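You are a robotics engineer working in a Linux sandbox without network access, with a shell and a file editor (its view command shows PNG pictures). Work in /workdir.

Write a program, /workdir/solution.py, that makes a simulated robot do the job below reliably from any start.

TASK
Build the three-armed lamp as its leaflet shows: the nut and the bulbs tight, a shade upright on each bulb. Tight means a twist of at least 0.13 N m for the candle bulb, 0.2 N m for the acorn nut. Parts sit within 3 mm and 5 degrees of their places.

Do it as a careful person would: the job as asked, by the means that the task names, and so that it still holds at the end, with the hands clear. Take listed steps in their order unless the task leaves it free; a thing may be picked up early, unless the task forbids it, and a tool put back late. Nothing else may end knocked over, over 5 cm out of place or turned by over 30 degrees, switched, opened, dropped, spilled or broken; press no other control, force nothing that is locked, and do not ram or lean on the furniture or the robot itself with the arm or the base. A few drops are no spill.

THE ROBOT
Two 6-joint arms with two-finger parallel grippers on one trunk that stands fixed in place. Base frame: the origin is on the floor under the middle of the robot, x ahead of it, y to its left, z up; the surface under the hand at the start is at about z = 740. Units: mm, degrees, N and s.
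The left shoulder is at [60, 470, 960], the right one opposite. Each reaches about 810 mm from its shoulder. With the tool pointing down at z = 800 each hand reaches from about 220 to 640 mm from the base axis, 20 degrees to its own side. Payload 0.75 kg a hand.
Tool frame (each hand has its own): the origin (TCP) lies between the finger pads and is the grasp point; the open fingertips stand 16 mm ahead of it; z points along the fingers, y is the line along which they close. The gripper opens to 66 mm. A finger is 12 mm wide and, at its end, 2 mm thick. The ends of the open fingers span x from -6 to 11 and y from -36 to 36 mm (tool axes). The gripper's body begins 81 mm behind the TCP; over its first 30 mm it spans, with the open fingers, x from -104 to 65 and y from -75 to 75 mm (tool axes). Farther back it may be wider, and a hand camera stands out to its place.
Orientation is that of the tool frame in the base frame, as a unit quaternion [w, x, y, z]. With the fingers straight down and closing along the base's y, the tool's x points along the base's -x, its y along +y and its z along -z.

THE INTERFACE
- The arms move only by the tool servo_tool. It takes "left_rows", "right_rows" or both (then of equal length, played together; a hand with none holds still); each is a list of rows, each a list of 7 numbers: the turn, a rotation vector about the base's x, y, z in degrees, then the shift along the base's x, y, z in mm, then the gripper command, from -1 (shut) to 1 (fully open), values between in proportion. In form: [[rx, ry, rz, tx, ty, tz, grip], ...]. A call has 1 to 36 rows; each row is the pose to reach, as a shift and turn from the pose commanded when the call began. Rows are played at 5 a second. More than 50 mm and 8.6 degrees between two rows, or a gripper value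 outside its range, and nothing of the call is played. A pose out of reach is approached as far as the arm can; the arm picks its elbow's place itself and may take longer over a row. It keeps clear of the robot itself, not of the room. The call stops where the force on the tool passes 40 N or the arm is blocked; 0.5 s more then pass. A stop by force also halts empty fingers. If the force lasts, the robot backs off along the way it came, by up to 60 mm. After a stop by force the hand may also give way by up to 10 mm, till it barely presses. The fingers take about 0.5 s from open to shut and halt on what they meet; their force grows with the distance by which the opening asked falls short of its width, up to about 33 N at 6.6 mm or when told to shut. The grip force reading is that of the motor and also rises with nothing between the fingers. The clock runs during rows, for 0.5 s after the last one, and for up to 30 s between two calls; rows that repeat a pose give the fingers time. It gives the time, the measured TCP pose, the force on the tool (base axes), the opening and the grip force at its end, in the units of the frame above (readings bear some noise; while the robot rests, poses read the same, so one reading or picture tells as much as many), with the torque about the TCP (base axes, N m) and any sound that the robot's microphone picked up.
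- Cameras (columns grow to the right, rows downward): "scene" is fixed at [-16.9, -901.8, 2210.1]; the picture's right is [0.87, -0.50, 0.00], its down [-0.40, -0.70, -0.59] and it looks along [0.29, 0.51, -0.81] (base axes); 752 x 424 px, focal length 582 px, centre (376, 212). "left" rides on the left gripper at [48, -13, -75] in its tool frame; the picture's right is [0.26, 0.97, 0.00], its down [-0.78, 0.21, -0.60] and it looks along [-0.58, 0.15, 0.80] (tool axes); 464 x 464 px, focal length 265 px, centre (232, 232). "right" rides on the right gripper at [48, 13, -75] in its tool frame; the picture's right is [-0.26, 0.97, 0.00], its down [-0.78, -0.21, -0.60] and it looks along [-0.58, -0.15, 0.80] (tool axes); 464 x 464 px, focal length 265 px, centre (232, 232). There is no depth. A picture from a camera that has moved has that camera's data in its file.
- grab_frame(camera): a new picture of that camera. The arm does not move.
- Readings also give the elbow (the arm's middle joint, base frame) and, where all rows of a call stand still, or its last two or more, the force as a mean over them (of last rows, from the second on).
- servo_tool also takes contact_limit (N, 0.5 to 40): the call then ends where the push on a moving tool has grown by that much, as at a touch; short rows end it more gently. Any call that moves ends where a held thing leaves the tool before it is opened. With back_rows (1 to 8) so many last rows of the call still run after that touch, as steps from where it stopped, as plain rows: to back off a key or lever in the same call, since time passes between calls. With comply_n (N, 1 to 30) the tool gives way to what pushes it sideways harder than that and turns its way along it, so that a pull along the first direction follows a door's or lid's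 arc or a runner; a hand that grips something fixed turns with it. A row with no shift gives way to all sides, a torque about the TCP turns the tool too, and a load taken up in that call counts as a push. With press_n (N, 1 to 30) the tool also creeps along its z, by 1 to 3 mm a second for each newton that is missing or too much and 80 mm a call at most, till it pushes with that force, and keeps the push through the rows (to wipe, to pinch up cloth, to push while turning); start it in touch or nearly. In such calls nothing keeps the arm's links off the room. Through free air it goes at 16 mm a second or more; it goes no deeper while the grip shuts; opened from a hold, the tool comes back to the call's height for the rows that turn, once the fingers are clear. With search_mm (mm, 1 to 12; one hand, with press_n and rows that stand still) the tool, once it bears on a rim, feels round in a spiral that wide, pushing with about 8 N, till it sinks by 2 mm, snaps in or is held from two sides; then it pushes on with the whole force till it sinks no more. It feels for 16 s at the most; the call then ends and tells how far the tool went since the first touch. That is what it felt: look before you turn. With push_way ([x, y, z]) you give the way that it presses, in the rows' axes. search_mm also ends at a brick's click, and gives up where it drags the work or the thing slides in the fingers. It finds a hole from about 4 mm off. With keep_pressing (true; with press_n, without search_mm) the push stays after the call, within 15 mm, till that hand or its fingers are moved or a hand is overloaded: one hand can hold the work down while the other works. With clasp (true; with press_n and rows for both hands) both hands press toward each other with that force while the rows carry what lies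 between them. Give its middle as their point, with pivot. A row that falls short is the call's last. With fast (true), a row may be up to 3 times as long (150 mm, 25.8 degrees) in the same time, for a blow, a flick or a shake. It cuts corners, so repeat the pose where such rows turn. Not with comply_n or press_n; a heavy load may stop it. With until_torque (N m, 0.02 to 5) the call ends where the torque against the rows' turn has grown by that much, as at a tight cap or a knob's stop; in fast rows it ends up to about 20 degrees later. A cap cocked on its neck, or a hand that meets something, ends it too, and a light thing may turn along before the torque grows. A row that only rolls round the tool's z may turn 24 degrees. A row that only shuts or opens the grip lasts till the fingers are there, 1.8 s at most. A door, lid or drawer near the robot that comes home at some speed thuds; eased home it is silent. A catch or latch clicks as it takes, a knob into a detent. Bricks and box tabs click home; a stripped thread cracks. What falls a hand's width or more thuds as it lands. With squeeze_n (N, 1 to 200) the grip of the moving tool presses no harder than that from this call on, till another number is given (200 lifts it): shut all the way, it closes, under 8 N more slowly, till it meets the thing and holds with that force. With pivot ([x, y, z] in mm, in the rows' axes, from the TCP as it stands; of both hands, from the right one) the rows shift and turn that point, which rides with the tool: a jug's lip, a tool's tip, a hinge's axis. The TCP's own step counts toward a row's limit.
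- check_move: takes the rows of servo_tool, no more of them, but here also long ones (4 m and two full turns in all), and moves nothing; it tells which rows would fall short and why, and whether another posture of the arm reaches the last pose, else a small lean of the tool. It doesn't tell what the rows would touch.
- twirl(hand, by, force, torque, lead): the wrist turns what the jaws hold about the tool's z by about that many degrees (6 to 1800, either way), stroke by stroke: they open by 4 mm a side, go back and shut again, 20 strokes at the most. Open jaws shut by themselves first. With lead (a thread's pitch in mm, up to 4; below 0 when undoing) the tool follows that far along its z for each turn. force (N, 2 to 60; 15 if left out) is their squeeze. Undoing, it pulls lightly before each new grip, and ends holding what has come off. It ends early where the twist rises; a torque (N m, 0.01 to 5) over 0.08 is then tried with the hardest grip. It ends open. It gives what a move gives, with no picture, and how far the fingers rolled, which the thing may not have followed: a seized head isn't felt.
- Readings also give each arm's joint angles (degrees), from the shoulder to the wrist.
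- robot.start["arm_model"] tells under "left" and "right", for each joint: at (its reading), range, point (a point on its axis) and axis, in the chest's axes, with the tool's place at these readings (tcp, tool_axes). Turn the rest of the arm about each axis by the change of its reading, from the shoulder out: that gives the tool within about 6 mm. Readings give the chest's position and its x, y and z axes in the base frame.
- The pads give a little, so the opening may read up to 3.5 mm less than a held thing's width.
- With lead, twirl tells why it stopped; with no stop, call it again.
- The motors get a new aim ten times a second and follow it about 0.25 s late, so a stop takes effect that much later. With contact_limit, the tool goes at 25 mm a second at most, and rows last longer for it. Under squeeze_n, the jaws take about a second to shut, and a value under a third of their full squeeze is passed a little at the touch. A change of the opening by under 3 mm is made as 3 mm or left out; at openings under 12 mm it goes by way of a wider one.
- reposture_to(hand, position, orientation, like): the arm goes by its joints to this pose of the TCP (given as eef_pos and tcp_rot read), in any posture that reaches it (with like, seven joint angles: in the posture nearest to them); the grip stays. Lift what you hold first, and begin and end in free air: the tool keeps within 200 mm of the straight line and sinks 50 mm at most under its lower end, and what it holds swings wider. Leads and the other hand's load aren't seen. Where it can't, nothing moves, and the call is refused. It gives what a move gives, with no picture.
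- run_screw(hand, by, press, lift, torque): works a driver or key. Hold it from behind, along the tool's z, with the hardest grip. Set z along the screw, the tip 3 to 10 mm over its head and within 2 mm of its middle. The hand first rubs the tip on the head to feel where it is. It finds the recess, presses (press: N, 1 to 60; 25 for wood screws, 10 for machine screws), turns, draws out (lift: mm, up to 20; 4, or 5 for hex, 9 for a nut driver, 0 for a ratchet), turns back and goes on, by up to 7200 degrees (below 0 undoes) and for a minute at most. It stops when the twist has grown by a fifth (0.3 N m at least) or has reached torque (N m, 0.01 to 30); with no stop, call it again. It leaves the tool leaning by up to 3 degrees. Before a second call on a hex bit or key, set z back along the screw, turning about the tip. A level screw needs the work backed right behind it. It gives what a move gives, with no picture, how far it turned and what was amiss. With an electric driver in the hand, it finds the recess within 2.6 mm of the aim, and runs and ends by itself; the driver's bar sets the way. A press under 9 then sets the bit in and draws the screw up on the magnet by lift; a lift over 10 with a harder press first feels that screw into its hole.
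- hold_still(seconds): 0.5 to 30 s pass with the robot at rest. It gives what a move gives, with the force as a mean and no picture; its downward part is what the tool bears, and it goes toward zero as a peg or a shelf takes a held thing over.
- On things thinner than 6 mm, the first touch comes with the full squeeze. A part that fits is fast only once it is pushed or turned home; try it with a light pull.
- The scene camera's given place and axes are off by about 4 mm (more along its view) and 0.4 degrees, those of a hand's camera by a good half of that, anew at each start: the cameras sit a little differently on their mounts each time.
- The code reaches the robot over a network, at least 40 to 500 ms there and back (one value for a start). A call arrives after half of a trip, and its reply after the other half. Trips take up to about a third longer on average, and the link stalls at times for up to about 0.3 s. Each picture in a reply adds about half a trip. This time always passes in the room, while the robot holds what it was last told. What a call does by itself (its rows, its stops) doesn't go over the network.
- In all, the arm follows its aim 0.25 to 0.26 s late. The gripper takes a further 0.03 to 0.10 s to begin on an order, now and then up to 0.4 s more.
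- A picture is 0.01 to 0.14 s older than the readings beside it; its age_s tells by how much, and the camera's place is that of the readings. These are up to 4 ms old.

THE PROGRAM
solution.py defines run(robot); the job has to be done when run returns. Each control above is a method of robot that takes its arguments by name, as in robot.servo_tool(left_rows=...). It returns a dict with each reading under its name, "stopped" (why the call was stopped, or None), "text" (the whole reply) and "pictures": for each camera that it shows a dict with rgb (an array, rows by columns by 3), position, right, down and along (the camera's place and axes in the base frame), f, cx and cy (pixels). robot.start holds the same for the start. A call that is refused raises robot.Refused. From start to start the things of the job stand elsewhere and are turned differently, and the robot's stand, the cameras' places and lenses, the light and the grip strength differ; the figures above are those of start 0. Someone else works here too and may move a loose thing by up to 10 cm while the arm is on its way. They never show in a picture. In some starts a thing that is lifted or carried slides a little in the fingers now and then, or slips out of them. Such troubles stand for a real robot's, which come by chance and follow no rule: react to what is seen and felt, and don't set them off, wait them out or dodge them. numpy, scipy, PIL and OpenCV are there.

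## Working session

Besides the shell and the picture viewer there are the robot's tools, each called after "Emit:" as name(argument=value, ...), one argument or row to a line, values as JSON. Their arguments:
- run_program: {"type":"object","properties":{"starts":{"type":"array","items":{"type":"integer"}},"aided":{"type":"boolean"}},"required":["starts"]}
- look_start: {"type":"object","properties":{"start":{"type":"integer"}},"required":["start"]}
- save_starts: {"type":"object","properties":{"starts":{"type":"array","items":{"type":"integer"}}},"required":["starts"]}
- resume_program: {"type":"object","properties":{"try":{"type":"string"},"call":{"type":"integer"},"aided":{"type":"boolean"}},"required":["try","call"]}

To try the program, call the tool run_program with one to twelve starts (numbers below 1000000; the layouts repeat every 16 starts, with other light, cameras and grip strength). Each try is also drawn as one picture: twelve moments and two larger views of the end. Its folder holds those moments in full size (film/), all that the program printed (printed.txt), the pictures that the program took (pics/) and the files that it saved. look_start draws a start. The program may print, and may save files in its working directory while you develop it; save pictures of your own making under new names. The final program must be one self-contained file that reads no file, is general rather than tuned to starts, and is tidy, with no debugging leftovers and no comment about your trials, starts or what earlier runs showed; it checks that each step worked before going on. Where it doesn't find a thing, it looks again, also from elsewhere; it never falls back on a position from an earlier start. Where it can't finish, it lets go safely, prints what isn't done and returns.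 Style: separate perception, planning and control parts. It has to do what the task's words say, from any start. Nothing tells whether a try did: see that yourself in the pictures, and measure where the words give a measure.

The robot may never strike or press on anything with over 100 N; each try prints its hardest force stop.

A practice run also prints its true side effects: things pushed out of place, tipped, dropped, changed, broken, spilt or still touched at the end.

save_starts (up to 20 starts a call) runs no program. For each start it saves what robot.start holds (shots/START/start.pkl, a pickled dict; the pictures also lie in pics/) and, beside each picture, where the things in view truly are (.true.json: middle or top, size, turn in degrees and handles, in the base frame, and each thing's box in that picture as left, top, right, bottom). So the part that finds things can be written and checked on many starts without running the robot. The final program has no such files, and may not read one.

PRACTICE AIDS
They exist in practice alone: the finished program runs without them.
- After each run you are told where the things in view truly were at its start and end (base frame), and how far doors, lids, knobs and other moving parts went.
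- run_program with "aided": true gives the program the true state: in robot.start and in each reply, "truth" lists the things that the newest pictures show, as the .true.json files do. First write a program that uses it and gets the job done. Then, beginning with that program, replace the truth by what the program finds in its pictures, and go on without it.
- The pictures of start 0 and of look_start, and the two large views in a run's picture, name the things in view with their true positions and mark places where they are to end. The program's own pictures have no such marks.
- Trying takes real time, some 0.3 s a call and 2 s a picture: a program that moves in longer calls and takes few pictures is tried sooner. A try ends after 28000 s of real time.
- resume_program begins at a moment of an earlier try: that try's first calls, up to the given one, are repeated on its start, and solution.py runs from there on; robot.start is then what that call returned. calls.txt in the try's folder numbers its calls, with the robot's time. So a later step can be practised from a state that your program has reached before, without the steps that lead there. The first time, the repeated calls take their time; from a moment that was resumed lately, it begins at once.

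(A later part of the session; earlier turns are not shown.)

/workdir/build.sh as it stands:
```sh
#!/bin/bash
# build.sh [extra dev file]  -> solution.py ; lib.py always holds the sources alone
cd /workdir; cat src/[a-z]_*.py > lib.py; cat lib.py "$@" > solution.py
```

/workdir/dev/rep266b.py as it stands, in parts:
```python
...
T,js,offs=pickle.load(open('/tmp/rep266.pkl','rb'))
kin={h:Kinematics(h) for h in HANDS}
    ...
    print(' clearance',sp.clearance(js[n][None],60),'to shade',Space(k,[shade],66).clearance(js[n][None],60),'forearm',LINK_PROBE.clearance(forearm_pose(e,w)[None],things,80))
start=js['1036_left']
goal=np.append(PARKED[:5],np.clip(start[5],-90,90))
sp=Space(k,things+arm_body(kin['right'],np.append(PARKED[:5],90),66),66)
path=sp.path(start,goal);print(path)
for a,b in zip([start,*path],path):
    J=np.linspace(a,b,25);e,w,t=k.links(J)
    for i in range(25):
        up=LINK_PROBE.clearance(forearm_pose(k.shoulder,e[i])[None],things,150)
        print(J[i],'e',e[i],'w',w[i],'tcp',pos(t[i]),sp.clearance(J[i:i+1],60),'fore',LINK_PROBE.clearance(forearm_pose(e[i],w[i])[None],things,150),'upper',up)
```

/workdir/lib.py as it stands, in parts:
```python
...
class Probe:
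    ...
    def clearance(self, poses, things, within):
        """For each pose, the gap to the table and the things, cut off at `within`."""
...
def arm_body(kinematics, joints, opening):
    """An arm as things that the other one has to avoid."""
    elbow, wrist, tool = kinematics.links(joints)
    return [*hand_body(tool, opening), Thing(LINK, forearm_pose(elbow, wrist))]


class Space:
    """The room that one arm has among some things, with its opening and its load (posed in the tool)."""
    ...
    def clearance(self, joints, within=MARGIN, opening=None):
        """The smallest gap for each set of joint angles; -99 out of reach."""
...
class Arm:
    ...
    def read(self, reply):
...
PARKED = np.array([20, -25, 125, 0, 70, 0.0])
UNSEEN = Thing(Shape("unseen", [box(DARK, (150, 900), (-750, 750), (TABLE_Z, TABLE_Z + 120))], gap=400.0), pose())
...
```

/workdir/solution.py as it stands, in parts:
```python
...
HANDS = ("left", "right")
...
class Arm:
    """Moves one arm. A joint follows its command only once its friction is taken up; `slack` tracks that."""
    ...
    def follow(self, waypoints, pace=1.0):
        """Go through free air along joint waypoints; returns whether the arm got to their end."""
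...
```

```bash
cd /workdir; cat src/s_mounting.py; cat src/j_site.py
```

```text
# ======================================================================================
# Skills: seating a part, and screwing it tight
# ======================================================================================

EXTRA_TWIST = 0.09  # N m over what a thread needs


def line_up(cell, arm, step, anchor, seat):
    """Hold the load just over its seat, judged from pictures of both.

    Returns the seat by the arm's readings, or None if the load sits in the hand such that the arm cannot take it there.
    """
    viewer, hover = cell.other(arm), Z * (step.depth + 5)
    seated = anchor.T @ seat @ inverse(arm.load.T)
    way = [shifted(seated, hover + Z * 17), shifted(seated, hover / 2), seated, stand_off(seated)]
    ahead = arm.kinematics.solve(np.array(way))
    cell.go(arm, *ahead)
    cell.spots = [pos(anchor.T @ seat)]
    points = pos(anchor.T @ seat) + np.outer(step.depth + np.array([-12, 1, 10, 22, 35]), Z)
    eyes, watching = [pos(arm.camera.place(arm.joints))], False
    for leeway in (1, 1, 1, 1.2, 1.4, 1.7):
        if not watching:
            if not cell.view(viewer, points, eyes, ahead, anchor):
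                cell.park(viewer)
            eyes.append(pos(viewer.camera.place(viewer.joints)))
        pictures = measure_load(cell, arm)
        watching = cell.locate(anchor, pictures)
        if not watching and len(eyes) > 2:
            raise Mishap("the lamp is not where it was")
        if watching:
            target = arm.tool @ inverse(pictures[0].tool) @ anchor.T @ seat
            error = step.misfit(arm.carried.T, shifted(target, hover))
            note("   lined", error)
            goal = shifted(target, hover) @ inverse(arm.load.T)
            tools = np.array([shifted(goal, Z * 2), shifted(goal, -hover), anchor.T @ seat @ inverse(arm.load.T)])
            if (arm.kinematics.room(arm.kinematics.solve(tools[:2])).min() < -2 or (error[:2] > [20, 30]).any()
                    or hand_clearance(tools[2:], arm.opening, cell.things, 3)[0] < -3):
                return None
            if (np.abs(error) < step.aim * leeway).all():
                return target
            arm.glide(shifted(goal, Z * 2), 0.25)
            arm.settle(goal, pos(arm.load.T), (1.0, 0.8, 2.0))
    raise Mishap(f"the {step.shape.name} could not be lined up")


def lower(cell, arm, step, anchor, seat, target):
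    """Take the lined-up load down and press it home; returns whether the pictures show it seated."""
    def tool_at(height):
        return shifted(target, Z * height) @ inverse(arm.load.T)

    if step.force:
        arm.settle(tool_at(step.depth + 4), pos(arm.load.T), (1.0, 0.6, 2.0), 3)
        if step.depth:
            arm.slide(tool_at(step.depth - 3), 0.12)
        else:
            arm.settle(tool_at(1.5), pos(arm.load.T), (1.5, 0.5, 1.0))
        note("   near", step.misfit(arm.carried.T, target))
        arm.press(step.force, int(step.depth / 2.5) + 5)
        note("   pressed", step.misfit(arm.carried.T, target))
        if step.misfit(arm.carried.T, target)[2] > 3:
            arm.press(step.force, int(step.depth / 2.5) + 5, search_mm=3)
            note("   searched", step.misfit(arm.carried.T, target))
    else:
        arm.slide(tool_at(step.depth / 2), 0.2)
        arm.slide(tool_at(4), 0.12)
        arm.settle(tool_at(1), tolerance=(2.0, 1.5, 2.0), tries=4)
    pictures = measure_load(cell, arm)
    cell.locate(anchor, pictures)
    note("   lowered", step.misfit(pictures[0].tool @ arm.load.T, anchor.T @ seat))
    seen, place = pictures[0].tool @ arm.load.T, anchor.T @ seat
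    return step.is_seated(seen, place, 1.1 if step.force else 2.0) and step.misfit(seen, place)[1] < step.catch


def set_upright(part, seat):
    """Take a part to be at its seat, spun as it is."""
    part.move_to(pose(pos(seat), turn_onto(axis_z(part.T), axis_z(seat)) @ rot(part.T)))


def inspect(cell, part, step, anchor, seat, pictures):
    """Whether the pictures show a part at its seat in the anchor."""
    cell.locate(anchor, pictures)
    set_upright(part, anchor.T @ seat)
    found = cell.refit(part, pictures, (3, 3), (10, 6, 3.5, 2, 2))
    note("   inspect", step.misfit(part.T, anchor.T @ seat))
    if not (found and step.is_seated(part.T, anchor.T @ seat)):
        return False
    if part.shape.round:
        set_upright(part, anchor.T @ seat)
    return True


def mount(cell, arm, step, anchor, seat):
    """Put an arm's load at its seat in the anchor, and let it go there."""
    for _ in range(4):
        target = line_up(cell, arm, step, anchor, seat)
        if target is not None:
            with contextlib.suppress(Mishap):
                if lower(cell, arm, step, anchor, seat, target):
                    break
            if not arm.rise(max(step.depth + 18 - step.misfit(arm.carried.T, target)[2], 18)):
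                break  # its seat holds it fast
        goal = plan_place(arm, inverse(arm.load.T), (anchor.T @ seat)[None], cell.things, step.depth + 22)
        if goal is None and target is None:
            raise Mishap(f"the {step.shape.name} cannot go to its place as it sits in the hand")
        seat = seat if goal is None else inverse(anchor.T) @ goal
    else:
        raise Mishap(f"the {step.shape.name} does not go into its place")
    part = let_go(cell, arm)
    arm.open_to(OPEN)
    if not inspect(cell, part, step, anchor, seat, [cell.snap(hand) for hand in cell.arms]):
        raise Mishap(f"the {step.shape.name} did not stay in its place")
    anchor.riders.append(part)


def wind_back(arm):
    """Roll the open hand back for a new stroke; returns the twist that the wrist's friction alone shows."""
    if arm.pinned:
        arm.bear_down(0)
    arm.pin()
    arm.roll(WOUND_BACK - 6 - arm.rolled)
    arm.roll(6, 3)
    return arm.twist


def stroke(arm, thread, idle):
    """Roll on till the wrist's end, the thread is tight or the fingers slide off; returns the highest twist borne."""
    peak, end, narrowest = 0.0, -WOUND_BACK, arm.opening - 2.6
    arm.bear_down(5)
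    while arm.rolled < end - 10 and arm.opening > narrowest:
        if not arm.roll(min(end - arm.rolled, 160), 8, until_torque=0.08) and arm.twist - idle < 0.12:
            continue
        twists = [0.0]
        while len(twists) < 30 and arm.rolled < end + 8 and arm.opening > narrowest:
            if arm.roll(1.6, 0.8):
                raise Mishap(f"the {arm.hand} hand was stopped as it turned")
            twists.append(arm.twist - idle)
            peak = max(peak, np.mean(twists[-2:]))
            slipping = len(twists) > 10 and max(twists[-10:]) < max(twists[:-10]) + 0.01
            if peak > thread.twist + EXTRA_TWIST or slipping and peak > 0.1 or len(twists) > 7 and peak < 0.08:
                break
        note("   twists", np.array(twists), "idle", idle, "rolled", arm.rolled)
        if peak > 0.11:
            break
    return peak


def sight_thread(cell, arm, part):
    """Locate the lamp round a part; returns the pictures, and the pose that takes them to the arm's readings."""
    pictures = [cell.snap(arm), cell.snap(cell.other(arm))]
    if not cell.locate(part, pictures):
        raise Mishap("the lamp is not where it was")
    return pictures, arm.tool @ inverse(pictures[0].tool)


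def tighten(cell, part, step, anchor):
    """Screw a part down from above, stroke by stroke, till it bears the full twist."""
    thread, name = step.thread, part.shape.name
    home, waist = step.seats[0] @ pose(-Z * thread.length), pose(Z * thread.height)
    plan = plan_thread_grip(cell.arms, pos(part.T @ waist), cell.things)
    if plan is None:
        raise Mishap(f"the {name} cannot be reached from above")
    arm, tool, wait = plan
    viewer = cell.other(arm)
    ahead = arm.kinematics.solve(tool @ pose(R=about(Z, np.arange(0, 330, 40))))
    arm.open_to(OPEN)
    cell.go(arm, wait, *ahead)
    cell.spots = [part.middle]
    points = part.middle + np.outer([-8, 0, 8], Z)
    if not cell.view(viewer, points, [pos(arm.camera.place(arm.joints))], ahead, part, 170):
        cell.park(viewer)
    pictures, to_readings = sight_thread(cell, arm, part)
    if not cell.refit(part, pictures, (1.5, 2.5)):
        raise Mishap(f"the {name} is not on its thread")
    note("tighten", name, arm.hand, step.misfit(part.T, anchor.T @ step.seats[0]))
    go_round(arm, pose(pos(to_readings @ part.T @ waist), rot(tool)), OPEN)
    best, firm, idles = 0.0, 0, []
    for _ in range(int(thread.length / thread.pitch * 1.2) + 6):
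        arm.open_to(OPEN)
        idles.append(wind_back(arm))
        _, to_readings = sight_thread(cell, arm, part)
        arm.open_to(opening_for(thread.width))
        arm.settle(pose(pos(to_readings @ part.T @ waist), rot(tool)), tolerance=(1.5, 1.0, 2.0), tries=5)
        arm.shut(200)
        if arm.opening < thread.width - 7:
            raise Mishap(f"the {name} is not on its thread")
        twist = stroke(arm, thread, np.mean(idles))
        best, firm = max(best, twist), firm + (twist > 1.25 * thread.twist)
        left = step.misfit(part.T, anchor.T @ home)[2] - thread.pitch * (arm.rolled - WOUND_BACK) / 360
        set_upright(part, anchor.T @ home @ pose(Z * max(left, 0)))
        note("   stroke", twist, "idle", np.mean(idles), "left", left, "w", arm.opening)
        if twist > thread.twist + EXTRA_TWIST or firm == 2:
            break
    withdraw(arm, OPEN)
    seated = inspect(cell, part, step, anchor, home, [cell.snap(arm), cell.snap(viewer)])
    if not seated or best < 1.1 * thread.twist:
        raise Mishap(f"the {name} did not come tight on its seat")


# ======================================================================================
# Planning: where the lamp is built, and how the heavy column slides there
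# ======================================================================================

HOLDERS = SOCKETS @ HOLDER
SHOULDERS = np.array([Kinematics(hand).shoulder[:2] for hand in HANDS])
BASE_RADIUS = 69.5
FARTHEST_THREAD = 578.0


def thread_reach(sites):
    """How far the farthest thread lies from its nearer shoulder: threads are turned from straight above."""
    threads = apply(sites, np.vstack([pos(HOLDERS), Z]))[..., None, :2]
    return norm(threads - SHOULDERS).min(-1).max(-1)


def segment_distance(points, a, b):
    """For each segment on the table's plane, its distance from the nearest of the points."""
    points, a, b = points[:, :2], a[..., None, :2], b[..., None, :2]
    along = np.clip(dot(points - a, b - a) / np.maximum(dot(b - a, b - a), 1e-9), 0, 1)
    return norm(points - a - along[..., None] * (b - a)).min(-1)


def way_gap(thing, start, sites):
    """The gap between a thing and the column's base as that slides from the start to each site."""
    return segment_distance(apply(thing.T, thing.shape.points[:80]), pos(start), pos(sites)) - BASE_RADIUS


def arms_gap(thing, sites):
    """The gap, seen from above, between a thing and the lamp's arms at each site."""
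    holders = apply(sites, pos(HOLDERS))
    return segment_distance(apply(thing.T, thing.shape.points[:40]), pos(sites)[..., None, :], holders).min(-1) - 23


def choose_site(column, fixed, loose, table):
    """The column's best pose to build on: in reach of both hands, with few parts in the way."""
    spots = np.stack(np.meshgrid(np.arange(290, 470, 10), np.arange(-200, 201, 10), column.T[2, 3]), -1).reshape(-1, 3)
    turns = np.arange(-60, 61, 7.5)
    sites = pose(spots[:, None], about(Z, turns) @ rot(column.T)).reshape(-1, 4, 4)
    turned, ways = np.abs(np.tile(turns, len(spots))), norm(pos(sites) - pos(column.T))
    sites, turned, ways = np.concatenate([sites, column.T[None]]), np.append(turned, 0), np.append(ways, 0)
    moves = ways > 0
    reach, edge = thread_reach(sites) + 6 * moves, -table.distance(pos(sites)) - BASE_RADIUS
    usable = (reach < FARTHEST_THREAD) & (turned <= 0.3 * ways) & (edge > -12 + 12 * moves) & (sites[:, 0, 3] > 310)
    sites, turned, ways, moves, reach, edge = (a[usable] for a in (sites, turned, ways, moves, reach, edge))
    costs = 3.0 * moves + ways / 150 + turned / 40 + (np.maximum(reach - 530, 0) / 28) ** 2 + ramp(edge, 20, 0)
    farther = ramp(norm(pos(sites)[:, None, :2] - SHOULDERS).max(1), 560, 670)
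    costs += farther * (2 + 1.5 * sum(thing.shape is ARM and axis_z(thing.T)[2] < 0.8 for thing in loose))
    for shade in (thing for thing in loose if thing.shape is SHADE):
        shoulder = SHOULDERS[norm(SHOULDERS - shade.middle[:2]).argmin()]
        costs += ramp(norm(apply(sites, pos(HOLDERS))[..., :2] - shoulder), 690, 710).sum(1)
    costs += 0.6 * ramp(table.distance(apply(sites, pos(HOLDERS))).max(1), -40, 20)
    for thing in fixed:
        needed = np.minimum(12, way_gap(thing, column.T, column.T) - 1)
        gaps = way_gap(thing, column.T, sites)
        costs += np.where(gaps < needed, np.inf, 1.5 * ramp(gaps, 30, 12) * moves)
        costs += 6 * ramp(arms_gap(thing, sites), 40, 0) * (thing.shape not in STANDING)
    for thing in loose:
        blocks = np.maximum(ramp(way_gap(thing, column.T, sites), 24, 18) * moves, ramp(arms_gap(thing, sites), 40, 5))
        costs += blocks * (2.0 if thing.shape in (ARM, SHADE) else 1.3)
    return sites[costs.argmin()] if np.isfinite(costs).any() else None


def creep_off(tools, poses):
    """How far the fingers may slide on the column as they drag it along these poses; pushing its hub, they do not."""
    lengthwise = np.cross(tools[:, :3, 1], Z)
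    pulls = dot(np.diff(pos(poses), axis=0, prepend=pos(poses)[:1]), lengthwise)
    outward = dot(pos(tools @ pose([FINGER_MIDDLE, 0, 8])) - pos(poses), lengthwise)
    return np.cumsum(np.abs(pulls) * (outward * np.sign(pulls) > -10))


def plan_haul(arms, column, things, site):
    """The arm and grasp with which the column gets farthest towards the site, and its poses on the way."""
    step = difference(site, column.T)
    poses = nudged(column.T, np.linspace(0, 1, int(norm(step[3:]) / 6) + 3)[:, None] * step)
    grasps, best = grasps_of(COLUMN), (-np.inf, None)
    for arm in arms:
        space = Space(arm.kinematics, things, OPEN)
        scores = reach_scores(space, column.T @ grasps.poses, grasps.widths, 0) + grasps.merits
        outward = unit(pos(column.T)[:2] - arm.kinematics.shoulder[:2])
        scores += 5 * abs(dot(outward, unit(step[3:5])))
        for k in np.nonzero(np.isfinite(scores))[0]:
            tools = poses @ grasps.poses[k]
            joints, retreats = (arm.kinematics.solve(tools @ pose(-Z * back)) for back in (0, STAND_OFF))
            room = np.minimum(arm.kinematics.room(joints), arm.kinematics.room(retreats))
            fine = (room > 2) & (np.abs(joints - retreats).max(1) < 40)
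            fine[1:] &= np.abs(np.diff(joints, axis=0)).max(1) < 8
            fine &= space.clearance(joints, 14, opening_for(grasps.widths[k])) > 10
            fine &= creep_off(tools, poses) < 1.3 * grasps.widths[k]
            count = int(np.cumprod(fine).sum())
            score = scores[k] + 14 * count / len(poses)
            if count >= min(len(poses), 4) and score > best[0]:
                best = score, (arm, grasps.one(0, k), poses[:count])
    return best[1]


def in_the_way(thing, start, site):
    """Whether a loose part would be hit by the sliding column, or be left under the lamp's arms."""
    slides = norm(pos(site) - pos(start)) > 0
    return slides and way_gap(thing, start, site) < 16 or arms_gap(thing, site) < 18


def out_of_reach(arms, part, fixed, site):
    """Whether a part, far from the arms or close to the site, would be hard to pick up once the lamp is there."""
    if norm(part.middle[:2] - SHOULDERS).min() < 600 and norm((part.middle - pos(site))[:2]) > 220:
        return False
    lamp = [Thing(COLUMN, site)] + [Thing(ARM, T) for T in site @ SOCKETS]
    if part.shape in (BULB, SHADE):
        lamp += [Thing(BULB, T) for T in site @ HOLDERS @ pose(Z * 35)]
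    return all(picking_scores(arm.kinematics, part, grasps_of(part.shape), fixed + lamp, []).max() < -3 for arm in arms)


def resting_height(thing):
    return thing.middle[2] - apply(thing.T, thing.shape.points)[:, 2].min()


def spare_places(thing, things, table, start, site, shoulders, count):
    """Poses for a part, lying as it does now, on free table handy to one of the shoulders; best first.

    They keep clear of the column's way from its start to its site.
    """
    spots = np.stack(np.meshgrid(np.arange(240, 680, 20), np.arange(-700, 701, 20), TABLE_Z + 12), -1).reshape(-1, 3)
    size = norm(apply(thing.T, thing.shape.points)[:, :2] - thing.middle[:2]).max()
    way = spread(pos(start), pos(site), 10)
    gaps = [-table.distance(spots) - 25, segment_distance(way, spots, spots) - BASE_RADIUS - 12,
            norm((spots - pos(site))[:, :2]) - 160]
    gaps += [segment_distance(apply(other.T, other.shape.points), spots, spots) for other in things]
    gaps = np.minimum.reduce(gaps) - size
    reach = norm(spots[:, None, :2] - shoulders).min(1)
    costs = (norm(spots - thing.middle) / 250 - np.minimum(gaps, 55) / 10
             + 6 * ramp(reach, 480, 720) + 3 * ramp(reach, 380, 260))
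    spots, chosen = spots[gaps > 10][np.argsort(costs[gaps > 10])], []
    while len(spots) and len(chosen) < count:
        chosen.append(spots[0] + Z * (resting_height(thing) - 12))
        spots = spots[norm(spots - spots[0]) > 70]
    middles = pose(np.reshape(chosen, (-1, 1, 3)), about(Z, [0, 45, -45, 90, -90, 135, -135, 180]) @ rot(thing.T))
    return (middles @ pose(-thing.shape.middle)).reshape(-1, 4, 4)
```

```bash
cd /workdir; cat > /tmp/x266.py <<'E'

def note(*a,**k):pass
def run(robot):
    np.set_printoptions(precision=1,suppress=True,linewidth=200)
    robot.grab_frame(camera='scene');robot.grab_frame(camera='right')
    arms=[Arm(robot,h) for h in HANDS]
    arms[0].kinematics.offsets=np.array([0.7,0.2,-0.4,0.1,0.6,2.5])
    a=arms[0];print(a.joints,arms[1].joints,robot.start['left_contact_force'])
    path=[np.array([62.5,15.8,74.2,-1.5,76.7,63.5]),np.array([20,-25,125,0,70,48.6])]
    start=a.joints
    for s in (0.15,0.3,0.5,1):
        a.follow([start+(path[0]-start)*s]);print(a.joints,a.reply['left_contact_force']);robot.grab_frame(camera='scene')
    a.follow(path[1:]);robot.grab_frame(camera='scene')
E
./build.sh /tmp/x266.py; python -m py_compile solution.py
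```

```text
(no output)
```

Emit:
resume_program(
  try="036_start266",
  call=976,
)

```text
start 266: the program ran to its end; ended at 2083 s after 13 calls; force stops 0; side effects: none; picture: runs/037_start266/film.png
truly, at the start (base frame, mm): lamp column middle [463.0, 240.0, 807.0], turned -9.0 degrees; lamp arm middle [684.0, 440.0, 783.0], turned -79.0 degrees; candle sleeve middle [580.0, 0.0, 764.0], turned 34.0 degrees; small red shade middle [623.0, -99.0, 778.0], turned -163.0 degrees; lamp arm middle [487.0, 490.0, 760.0], turned 11.0 degrees; candle sleeve middle [323.0, -91.0, 764.0], turned -66.0 degrees; small red shade middle [637.0, -282.0, 778.0], turned 89.0 degrees; lamp arm middle [583.0, 101.0, 756.0], turned -67.0 degrees; candle sleeve middle [492.0, 50.0, 764.0], turned -134.0 degrees; small red shade middle [479.0, -88.0, 778.0], turned -176.0 degrees; column cover middle [360.0, 42.0, 748.0], turned 5.0 degrees; candle bulb middle [306.0, 458.0, 757.0], turned -11.0 degrees; candle bulb middle [301.0, 281.0, 757.0], turned 169.0 degrees; candle bulb middle [358.0, 119.0, 757.0], turned -62.0 degrees; acorn nut middle [438.0, 107.0, 753.0], turned -164.0 degrees; sleeve board middle [370.0, -85.0, 753.0], turned -90.0 degrees
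truly, at the end (base frame, mm): lamp column middle [375.0, 197.0, 807.0], turned -24.0 degrees; lamp arm middle [417.0, 137.0, 846.0], turned -55.0 degrees; small red shade middle [623.0, -99.0, 778.0], turned -163.0 degrees; lamp arm middle [406.0, 263.0, 847.0], turned 64.0 degrees; candle sleeve middle [421.0, 296.0, 867.0], turned 92.0 degrees; small red shade middle [492.0, -54.0, 778.0], turned 67.0 degrees; lamp arm middle [302.0, 188.0, 846.0], turned -173.0 degrees; candle sleeve middle [266.0, 183.0, 867.0], turned -115.0 degrees; small red shade middle [439.0, 107.0, 928.0], turned -110.0 degrees; column cover middle [375.0, 197.0, 857.0], turned 70.0 degrees; candle bulb middle [422.0, 296.0, 918.0], turned 111.0 degrees; candle bulb middle [265.0, 183.0, 918.0], turned 101.0 degrees; candle bulb middle [439.0, 107.0, 918.0], turned 81.0 degrees; acorn nut middle [375.0, 197.0, 883.0], turned -145.0 degrees; bulb rack middle [385.0, 440.0, 751.0], turned -90.0 degrees; arm rack middle [560.0, 412.0, 767.0], turned 90.0 degrees
[ 55.1  49.2  58.5 -13.4  39.9  48.7] [ 20.  -26.3 125.7  -0.1  69.8  90.2] [2.8, -4.3, -2.0]
[ 56.1  44.1  61.2 -11.2  44.9  50.4] [4.7, -6.9, -1.3]
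[ 57.5  39.1  63.3 -10.3  51.   53.8] [5.8, -6.8, -0.8]
[58.8 32.5 66.2 -7.4 58.6 56. ] [2.9, -3.8, -0.7]
[62.6 15.8 74.1 -1.6 76.2 63.6] [2.9, -6.2, 1.4]
```

```bash
cd /workdir; cp final.py solution.py; cat src/q_looking.py
```

```text
# ======================================================================================
# Skills: looking over the table
# ======================================================================================

SURVEY = np.array([[35, 15, 83, 35, 81, 14], [42, 5, 99, 14, 68, 74], [38, 33, 63, -23, 49, 156],
                   [5, 42, 47, 31, 77, 157], [-19, 32, 58, 27, 81, 147], [-29, 32, 76, 67, 86, 45],
                   [40, -18, 120, -19, 90, -47], [8, -26, 138, -21, 69, -84]], float)


def survey(cell):
    """Pictures of the whole table from both hands; the first ones also calibrate the arms."""
    pictures = []
    for joints, arm in itertools.product(SURVEY, cell.arms):
        arm.open_to(OPEN)
        if Space(arm.kinematics, cell.things, OPEN).clearance(joints[None])[0] > 20:
            cell.go(arm, joints)
            pictures.append(cell.snap(arm))
    if cell.backdrop is None:
        cell.calibration.solve(pictures)
        cell.backdrop = Backdrop(pictures)
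        cell.things = [cell.backdrop.leaflet]
        note("calibration", cell.calibration.values.round(1))
    return pictures


def look_at(cell, spot, count):
    """Pictures of a spot from several sides, by the nearer hand."""
    arm = min(cell.arms, key=lambda arm: norm(arm.kinematics.shoulder - spot))
    if norm(pos(cell.other(arm).tool) - spot) < 330:
        cell.park(cell.other(arm))
    pictures = []
    for _ in range(count):
        if cell.view(arm, spot, [pos(picture.T) for picture in pictures], distance=230, lowest=35):
            pictures.append(cell.snap(arm))
    note("look at", spot, len(pictures))
    return pictures


def recheck(cell, pictures):
    """Update the things that the pictures show, and forget the loose parts that have gone."""
    mounted = [rider for thing in cell.things for rider in thing.family[1:]]
    for thing in cell.besides(*mounted):
        others, views = cell.besides(*thing.family), best_views(thing, pictures)
        if thing.shape is LEAFLET or sum(len(Sighting(thing, view, others).points) > 25 for view in views) < 2:
            continue
        seen = verify(thing, pictures, others)
        note("recheck", thing.shape.name, thing.middle, seen.middle - thing.middle, "q", seen.quality)
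        if seen.quality < 0.45 and thing.shape is COLUMN:
            seen = (find(COLUMN, 1, Votes(pictures, cell.backdrop, others), pictures, others) + [seen])[0]
        if seen.quality > 0.45:
            turns = pose(R=about(Z, np.arange(0, 360, STANDING.get(thing.shape, 360))))
            thing.move_to(min(seen.T @ turns, key=lambda T: norm(difference(T, thing.T)[:3])))
        elif thing.shape not in STANDING:
            cell.lose(thing)


def search(cell, pictures):
    """Find the missing things in the pictures, looking closer at what is doubtful; returns whether all are there."""
    settled, visited = cell.things, []
    hints = [Thing(step.shape, anchor.T @ seat) for lamp in cell.things if lamp.shape is COLUMN and lamp.riders
             for step in STEPS for anchor, seat in step.free_seats(lamp)]
    for _ in range(4):
        cell.things = take_stock(pictures, cell.backdrop, settled, hints)
        note("stock", [(t.shape.name, t.middle.round().tolist(), round(float(t.quality), 2)) for t in cell.things if t not in settled])
        short = [k for k, group in enumerate(STOCK) if lacking(group, cell.things)]
        spots = [thing.middle for thing in cell.things if not is_sure(thing)]
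        if short:
            spots = cell.spots + Votes(pictures, cell.backdrop, cell.things).leftovers(len(visited) + 2) + spots
        count = len(visited)
        for spot in spots:
            if len(visited) < count + 3 and all(norm(spot - other) > 60 for other in visited):
                visited.append(spot)
                pictures = pictures + look_at(cell, spot, 3)
        if len(visited) == count:
            break
        later = [shape for group in STOCK[min(short, default=9) + 1:] for shape in group]
        settled = [thing for thing in cell.things if thing in settled or is_sure(thing) and thing.shape not in later]
    for thing in cell.things:
        thing.quality = 1.0
    return not any(lacking(group, cell.things) for group in STOCK)


def look_again(cell):
    """Bring the things up to date: first round the spots where something happened, then everywhere."""
    cell.wary = True
    spots, cell.spots = cell.spots, []
    pictures = []
    for k, spot in enumerate(spots):
        if all(norm(spot - other) > 60 for other in spots[:k]):
            pictures += look_at(cell, spot, 4)
    recheck(cell, pictures)
    if not pictures or not search(cell, pictures):
        pictures = survey(cell)
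        recheck(cell, pictures)
        search(cell, pictures)
    cell.wary, cell.spots = False, []
```

View /workdir/runs/037_start266/film.png

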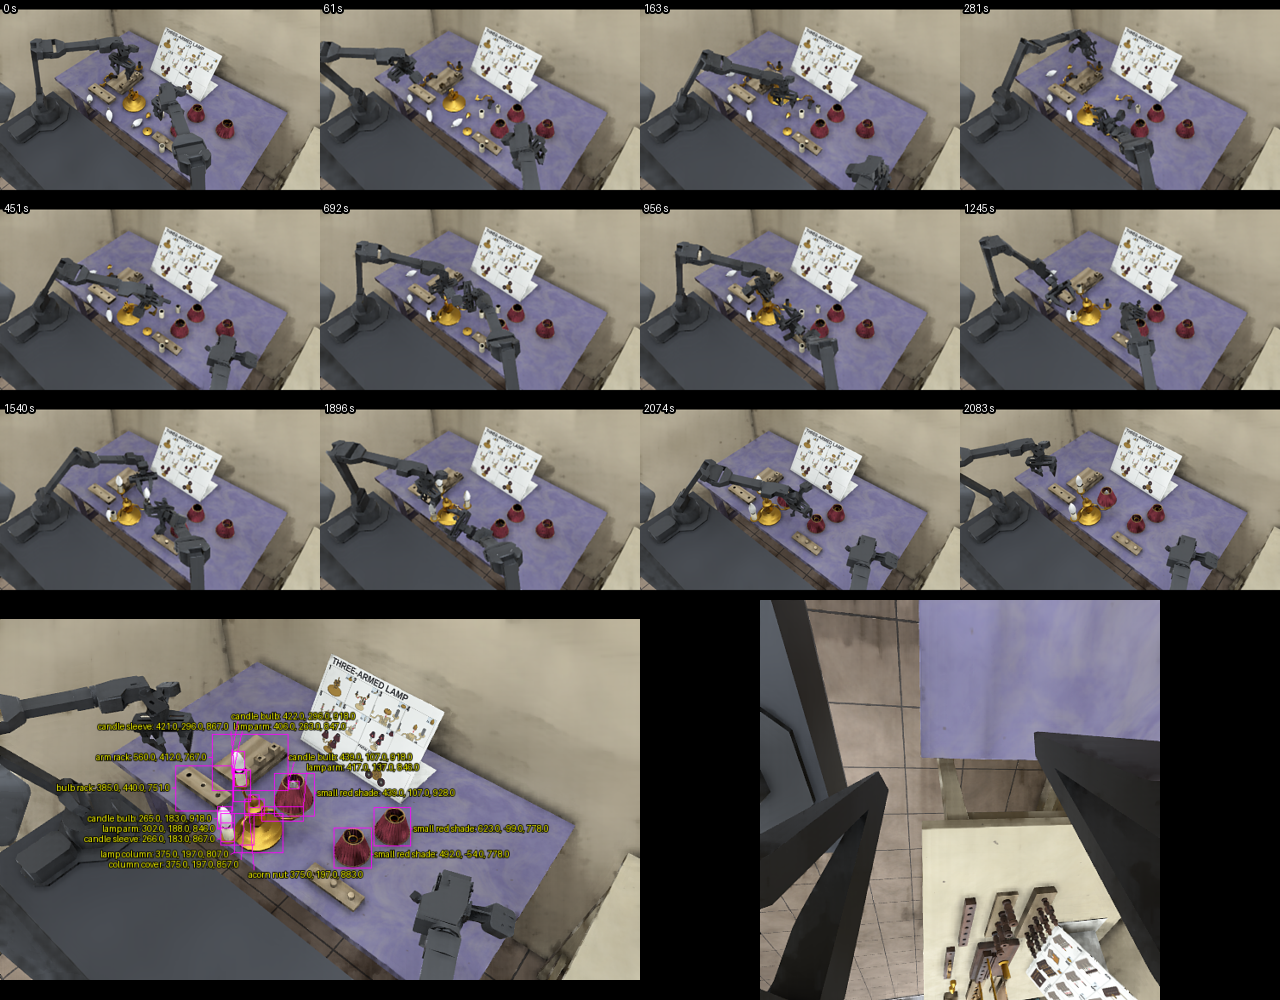

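```bash
cd /workdir; python - <<'E'
s=open('dev/rep266b.py').read()
s=s[:s.index("start=js['1036_left']")]+'''
start=js['1036_left']
goal=np.append(PARKED[:5],np.clip(start[5],-90,90))
sp=Space(k,things+[UNSEEN]+arm_body(kin['right'],np.append(PARKED[:5],90),66),66)
real=Space(k,things,66)
print('start gap',sp.clearance(start[None]),real.clearance(start[None]))
path=sp.path(start,goal);print(path)
for a,b in zip([start,*path],path):
    J=np.linspace(a,b,25)
    print('real gaps',real.clearance(J))
'''
open('dev/rep266c.py','w').write(s)
E
timeout 500 python dev/rep266c.py
```

```text
{'left': array([ 0.7,  0.2, -0.4,  0.1,  0.6,  2.5]), 'right': array([-0.7, -0.1,  0.5, -0.9,  2.8,  0.2])}
tool at 996 [ 401.3   59.1 1009.1]
shade [435.9  99.9 927.8]
1019_left elbow [ 197.6  249.9 1121.8] wrist [ 352.5    1.9 1054.5] tcp [454.1 -47.  889.7] z [ 0.5 -0.2 -0.8]
 clearance [14.1] to shade [14.1] forearm [57.8]
1036_left elbow [ 209.9  248.7 1108.6] wrist [ 370.5   11.6 1019. ] tcp [455.6 -60.  853.1] z [ 0.4 -0.4 -0.8]
 clearance [4.1] to shade [4.1] forearm [25.2]
start gap [-32.9] [4.1]
[array([ 33.3,  -0. , 100.5, -21.1,  65.6,  60.3]), array([ 20. , -25. , 125. ,   0. ,  70. ,  48.6])]
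real gaps [  4.1  -3.   -3.2  -3.6  -6.5  -9.7 -10.  -10.9  -7.2  -1.9  -1.9   7.9   6.8   5.5  10.3  17.7  22.   22.   22.   22.   22.   22.   22.   22.   22. ]
real gaps [22. 22. 22. 22. 22. 22. 22. 22. 22. 22. 22. 22. 22. 22. 22. 22. 22. 22. 22. 22. 22. 22. 22. 22. 22.]
```

```bash
cd /workdir; for d in runs/0[12][0-9]_* runs/03[0-6]_*; do n=$(grep -c . $d/calls.txt); s=$(grep -h "Trying again" $d/printed.txt 2>/dev/null | grep -i "left the\|leaves\|held\|slip" | cut -c14-140 | tr '\n' ';'); [ -n "$s" ] && echo "$d $n $s"; done; echo; cat runs/0*/printed.txt | grep "Trying again" | sed 's/[0-9.]\+/N/g' | cut -c1-120 | sort | uniq -c | sort -rn | head -50
```

```text
runs/023_start101 681  the right arm was stopped on its way: stopped in row 24 (right hand): the held thing left the tool; the commanded pose is now ;
runs/023_start108 1019  the right arm was stopped: stopped in row 8 (right hand): the held thing left the tool; the commanded pose is now the measured;
runs/023_start96 663  the left arm was stopped: stopped in row 8 (left hand): the held thing left the tool; the commanded pose is now the measured o; the right arm was stopped on its way: stopped in row 7 (right hand): the held thing left the tool; the commanded pose is now t; the left arm was stopped: stopped in row 6 (left hand): the held thing left the tool; the commanded pose is now the measured o;
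runs/023_start98 1157  the left arm was stopped: stopped in row 5 (left hand): the held thing left the tool; the commanded pose is now the measured o;
runs/025_start132 1088  the left arm was stopped: stopped in row 7 (left hand): the held thing left the tool; the commanded pose is now the measured o;
runs/026_start139 1054  the left arm was stopped: stopped in row 6 (left hand): the held thing left the tool; the commanded pose is now the measured o;
runs/026_start141 1264  the left arm was stopped on its way: stopped in row 12 (left hand): the held thing left the tool; the commanded pose is now th;
runs/026_start142 920  the left arm was stopped: stopped in row 8 (left hand): the held thing left the tool; the commanded pose is now the measured o;
runs/028_start164 1066  the left arm was stopped: stopped in row 7 (left hand): the held thing left the tool; the commanded pose is now the measured o;
runs/028_start167 1196  the right arm was stopped: stopped in row 8 (right hand): the held thing left the tool; the commanded pose is now the measured;
runs/035_start255 1168  the left arm was stopped on its way: stopped in row 5 (left hand): the held thing left the tool; the commanded pose is now the;

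     20 Trying again: the arm is not where it should be
     12 Trying again: the column is not where it was slid to
      9 Trying again: the left hand did not get its grip
      9 Trying again: test: cannot put it down
      9 Trying again: no grasp was found for the shade
      7 Trying again: the sleeve is not where it was
      7 Trying again: the left arm was stopped: stopped in row N (left hand): the held thing left the tool; the commanded pose i
      6 Trying again: no way was found to pass the shade to the left hand
      6 Trying again: no grasp was found for the cover
      5 Trying again: the nut is not where it should be
      4 Trying again: the right arm was stopped on its way: stopped in row N (right hand): the force on the tool passed its limi
      4 Trying again: the right arm cannot go straight there
      4 Trying again: no way was found for the right arm
      3 Trying again: the shade is not where it was
      3 Trying again: the shade cannot go to its place as it sits in the hand
      3 Trying again: the right arm cannot reach that far
      3 Trying again: the nut is not on its thread
      3 Trying again: the nut did not stay in its place
      3 Trying again: the column is not where it was
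      3 Trying again: the bulb is not on its thread
      3 Trying again: the arm is not where it was
      2 Trying again: the right hand did not get its grip
      2 Trying again: the right arm was stopped: stopped in row N (right hand): the held thing left the tool; the commanded pose
      2 Trying again: the right arm was stopped on its way: stopped in row N (right hand): the held thing left the tool; the com
      2 Trying again: the nut could not be lined up
      2 Trying again: the left arm was stopped on its way: stopped in row N (left hand): the held thing left the tool; the comma
      2 Trying again: the left arm cannot reach that far
      2 Trying again: the bulb is not where it was
      2 Trying again: the bulb is not where it should be
      2 Trying again: the bulb did not come tight on its seat
      2 Trying again: the bulb could not be lined up
      1 Trying again: zero-size array to reduction operation maximum which has no identity
      1 Trying again: the shade is not where it should be
      1 Trying again: the shade did not stay in its place
      1 Trying again: the shade could not be lined up
      1 Trying again: the right arm was stopped on its way: stopped in row N (right hand): the arm was blocked (hand on somethin
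      1 Trying again: the right arm was stopped on its way: out of reach
      1 Trying again: the nut is not where it was
      1 Trying again: the nut did not come tight on its seat
      1 Trying again: the left arm was stopped on its way: stopped in row N (left hand): the arm was blocked; the commanded pose
      1 Trying again: the left arm was stopped on its way: stopped in row N (left hand): the arm was blocked (hand on something 
      1 Trying again: the left arm was stopped on its way: stopped in row N (left hand): the arm was blocked (forearm on somethi
      1 Trying again: the left arm was stopped on its way: out of reach
      1 Trying again: the lamp is not where it was
      1 Trying again: the arm does not go into its place
      1 Trying again: the arm did not stay in its place
      1 Trying again: row N steps farther than a row can; nothing moved
      1 Trying again: no way was found to pass the arm to the right hand
      1 Trying again: no way was found for the left arm
      1 Trying again: a shade no longer sits on its bulb
```

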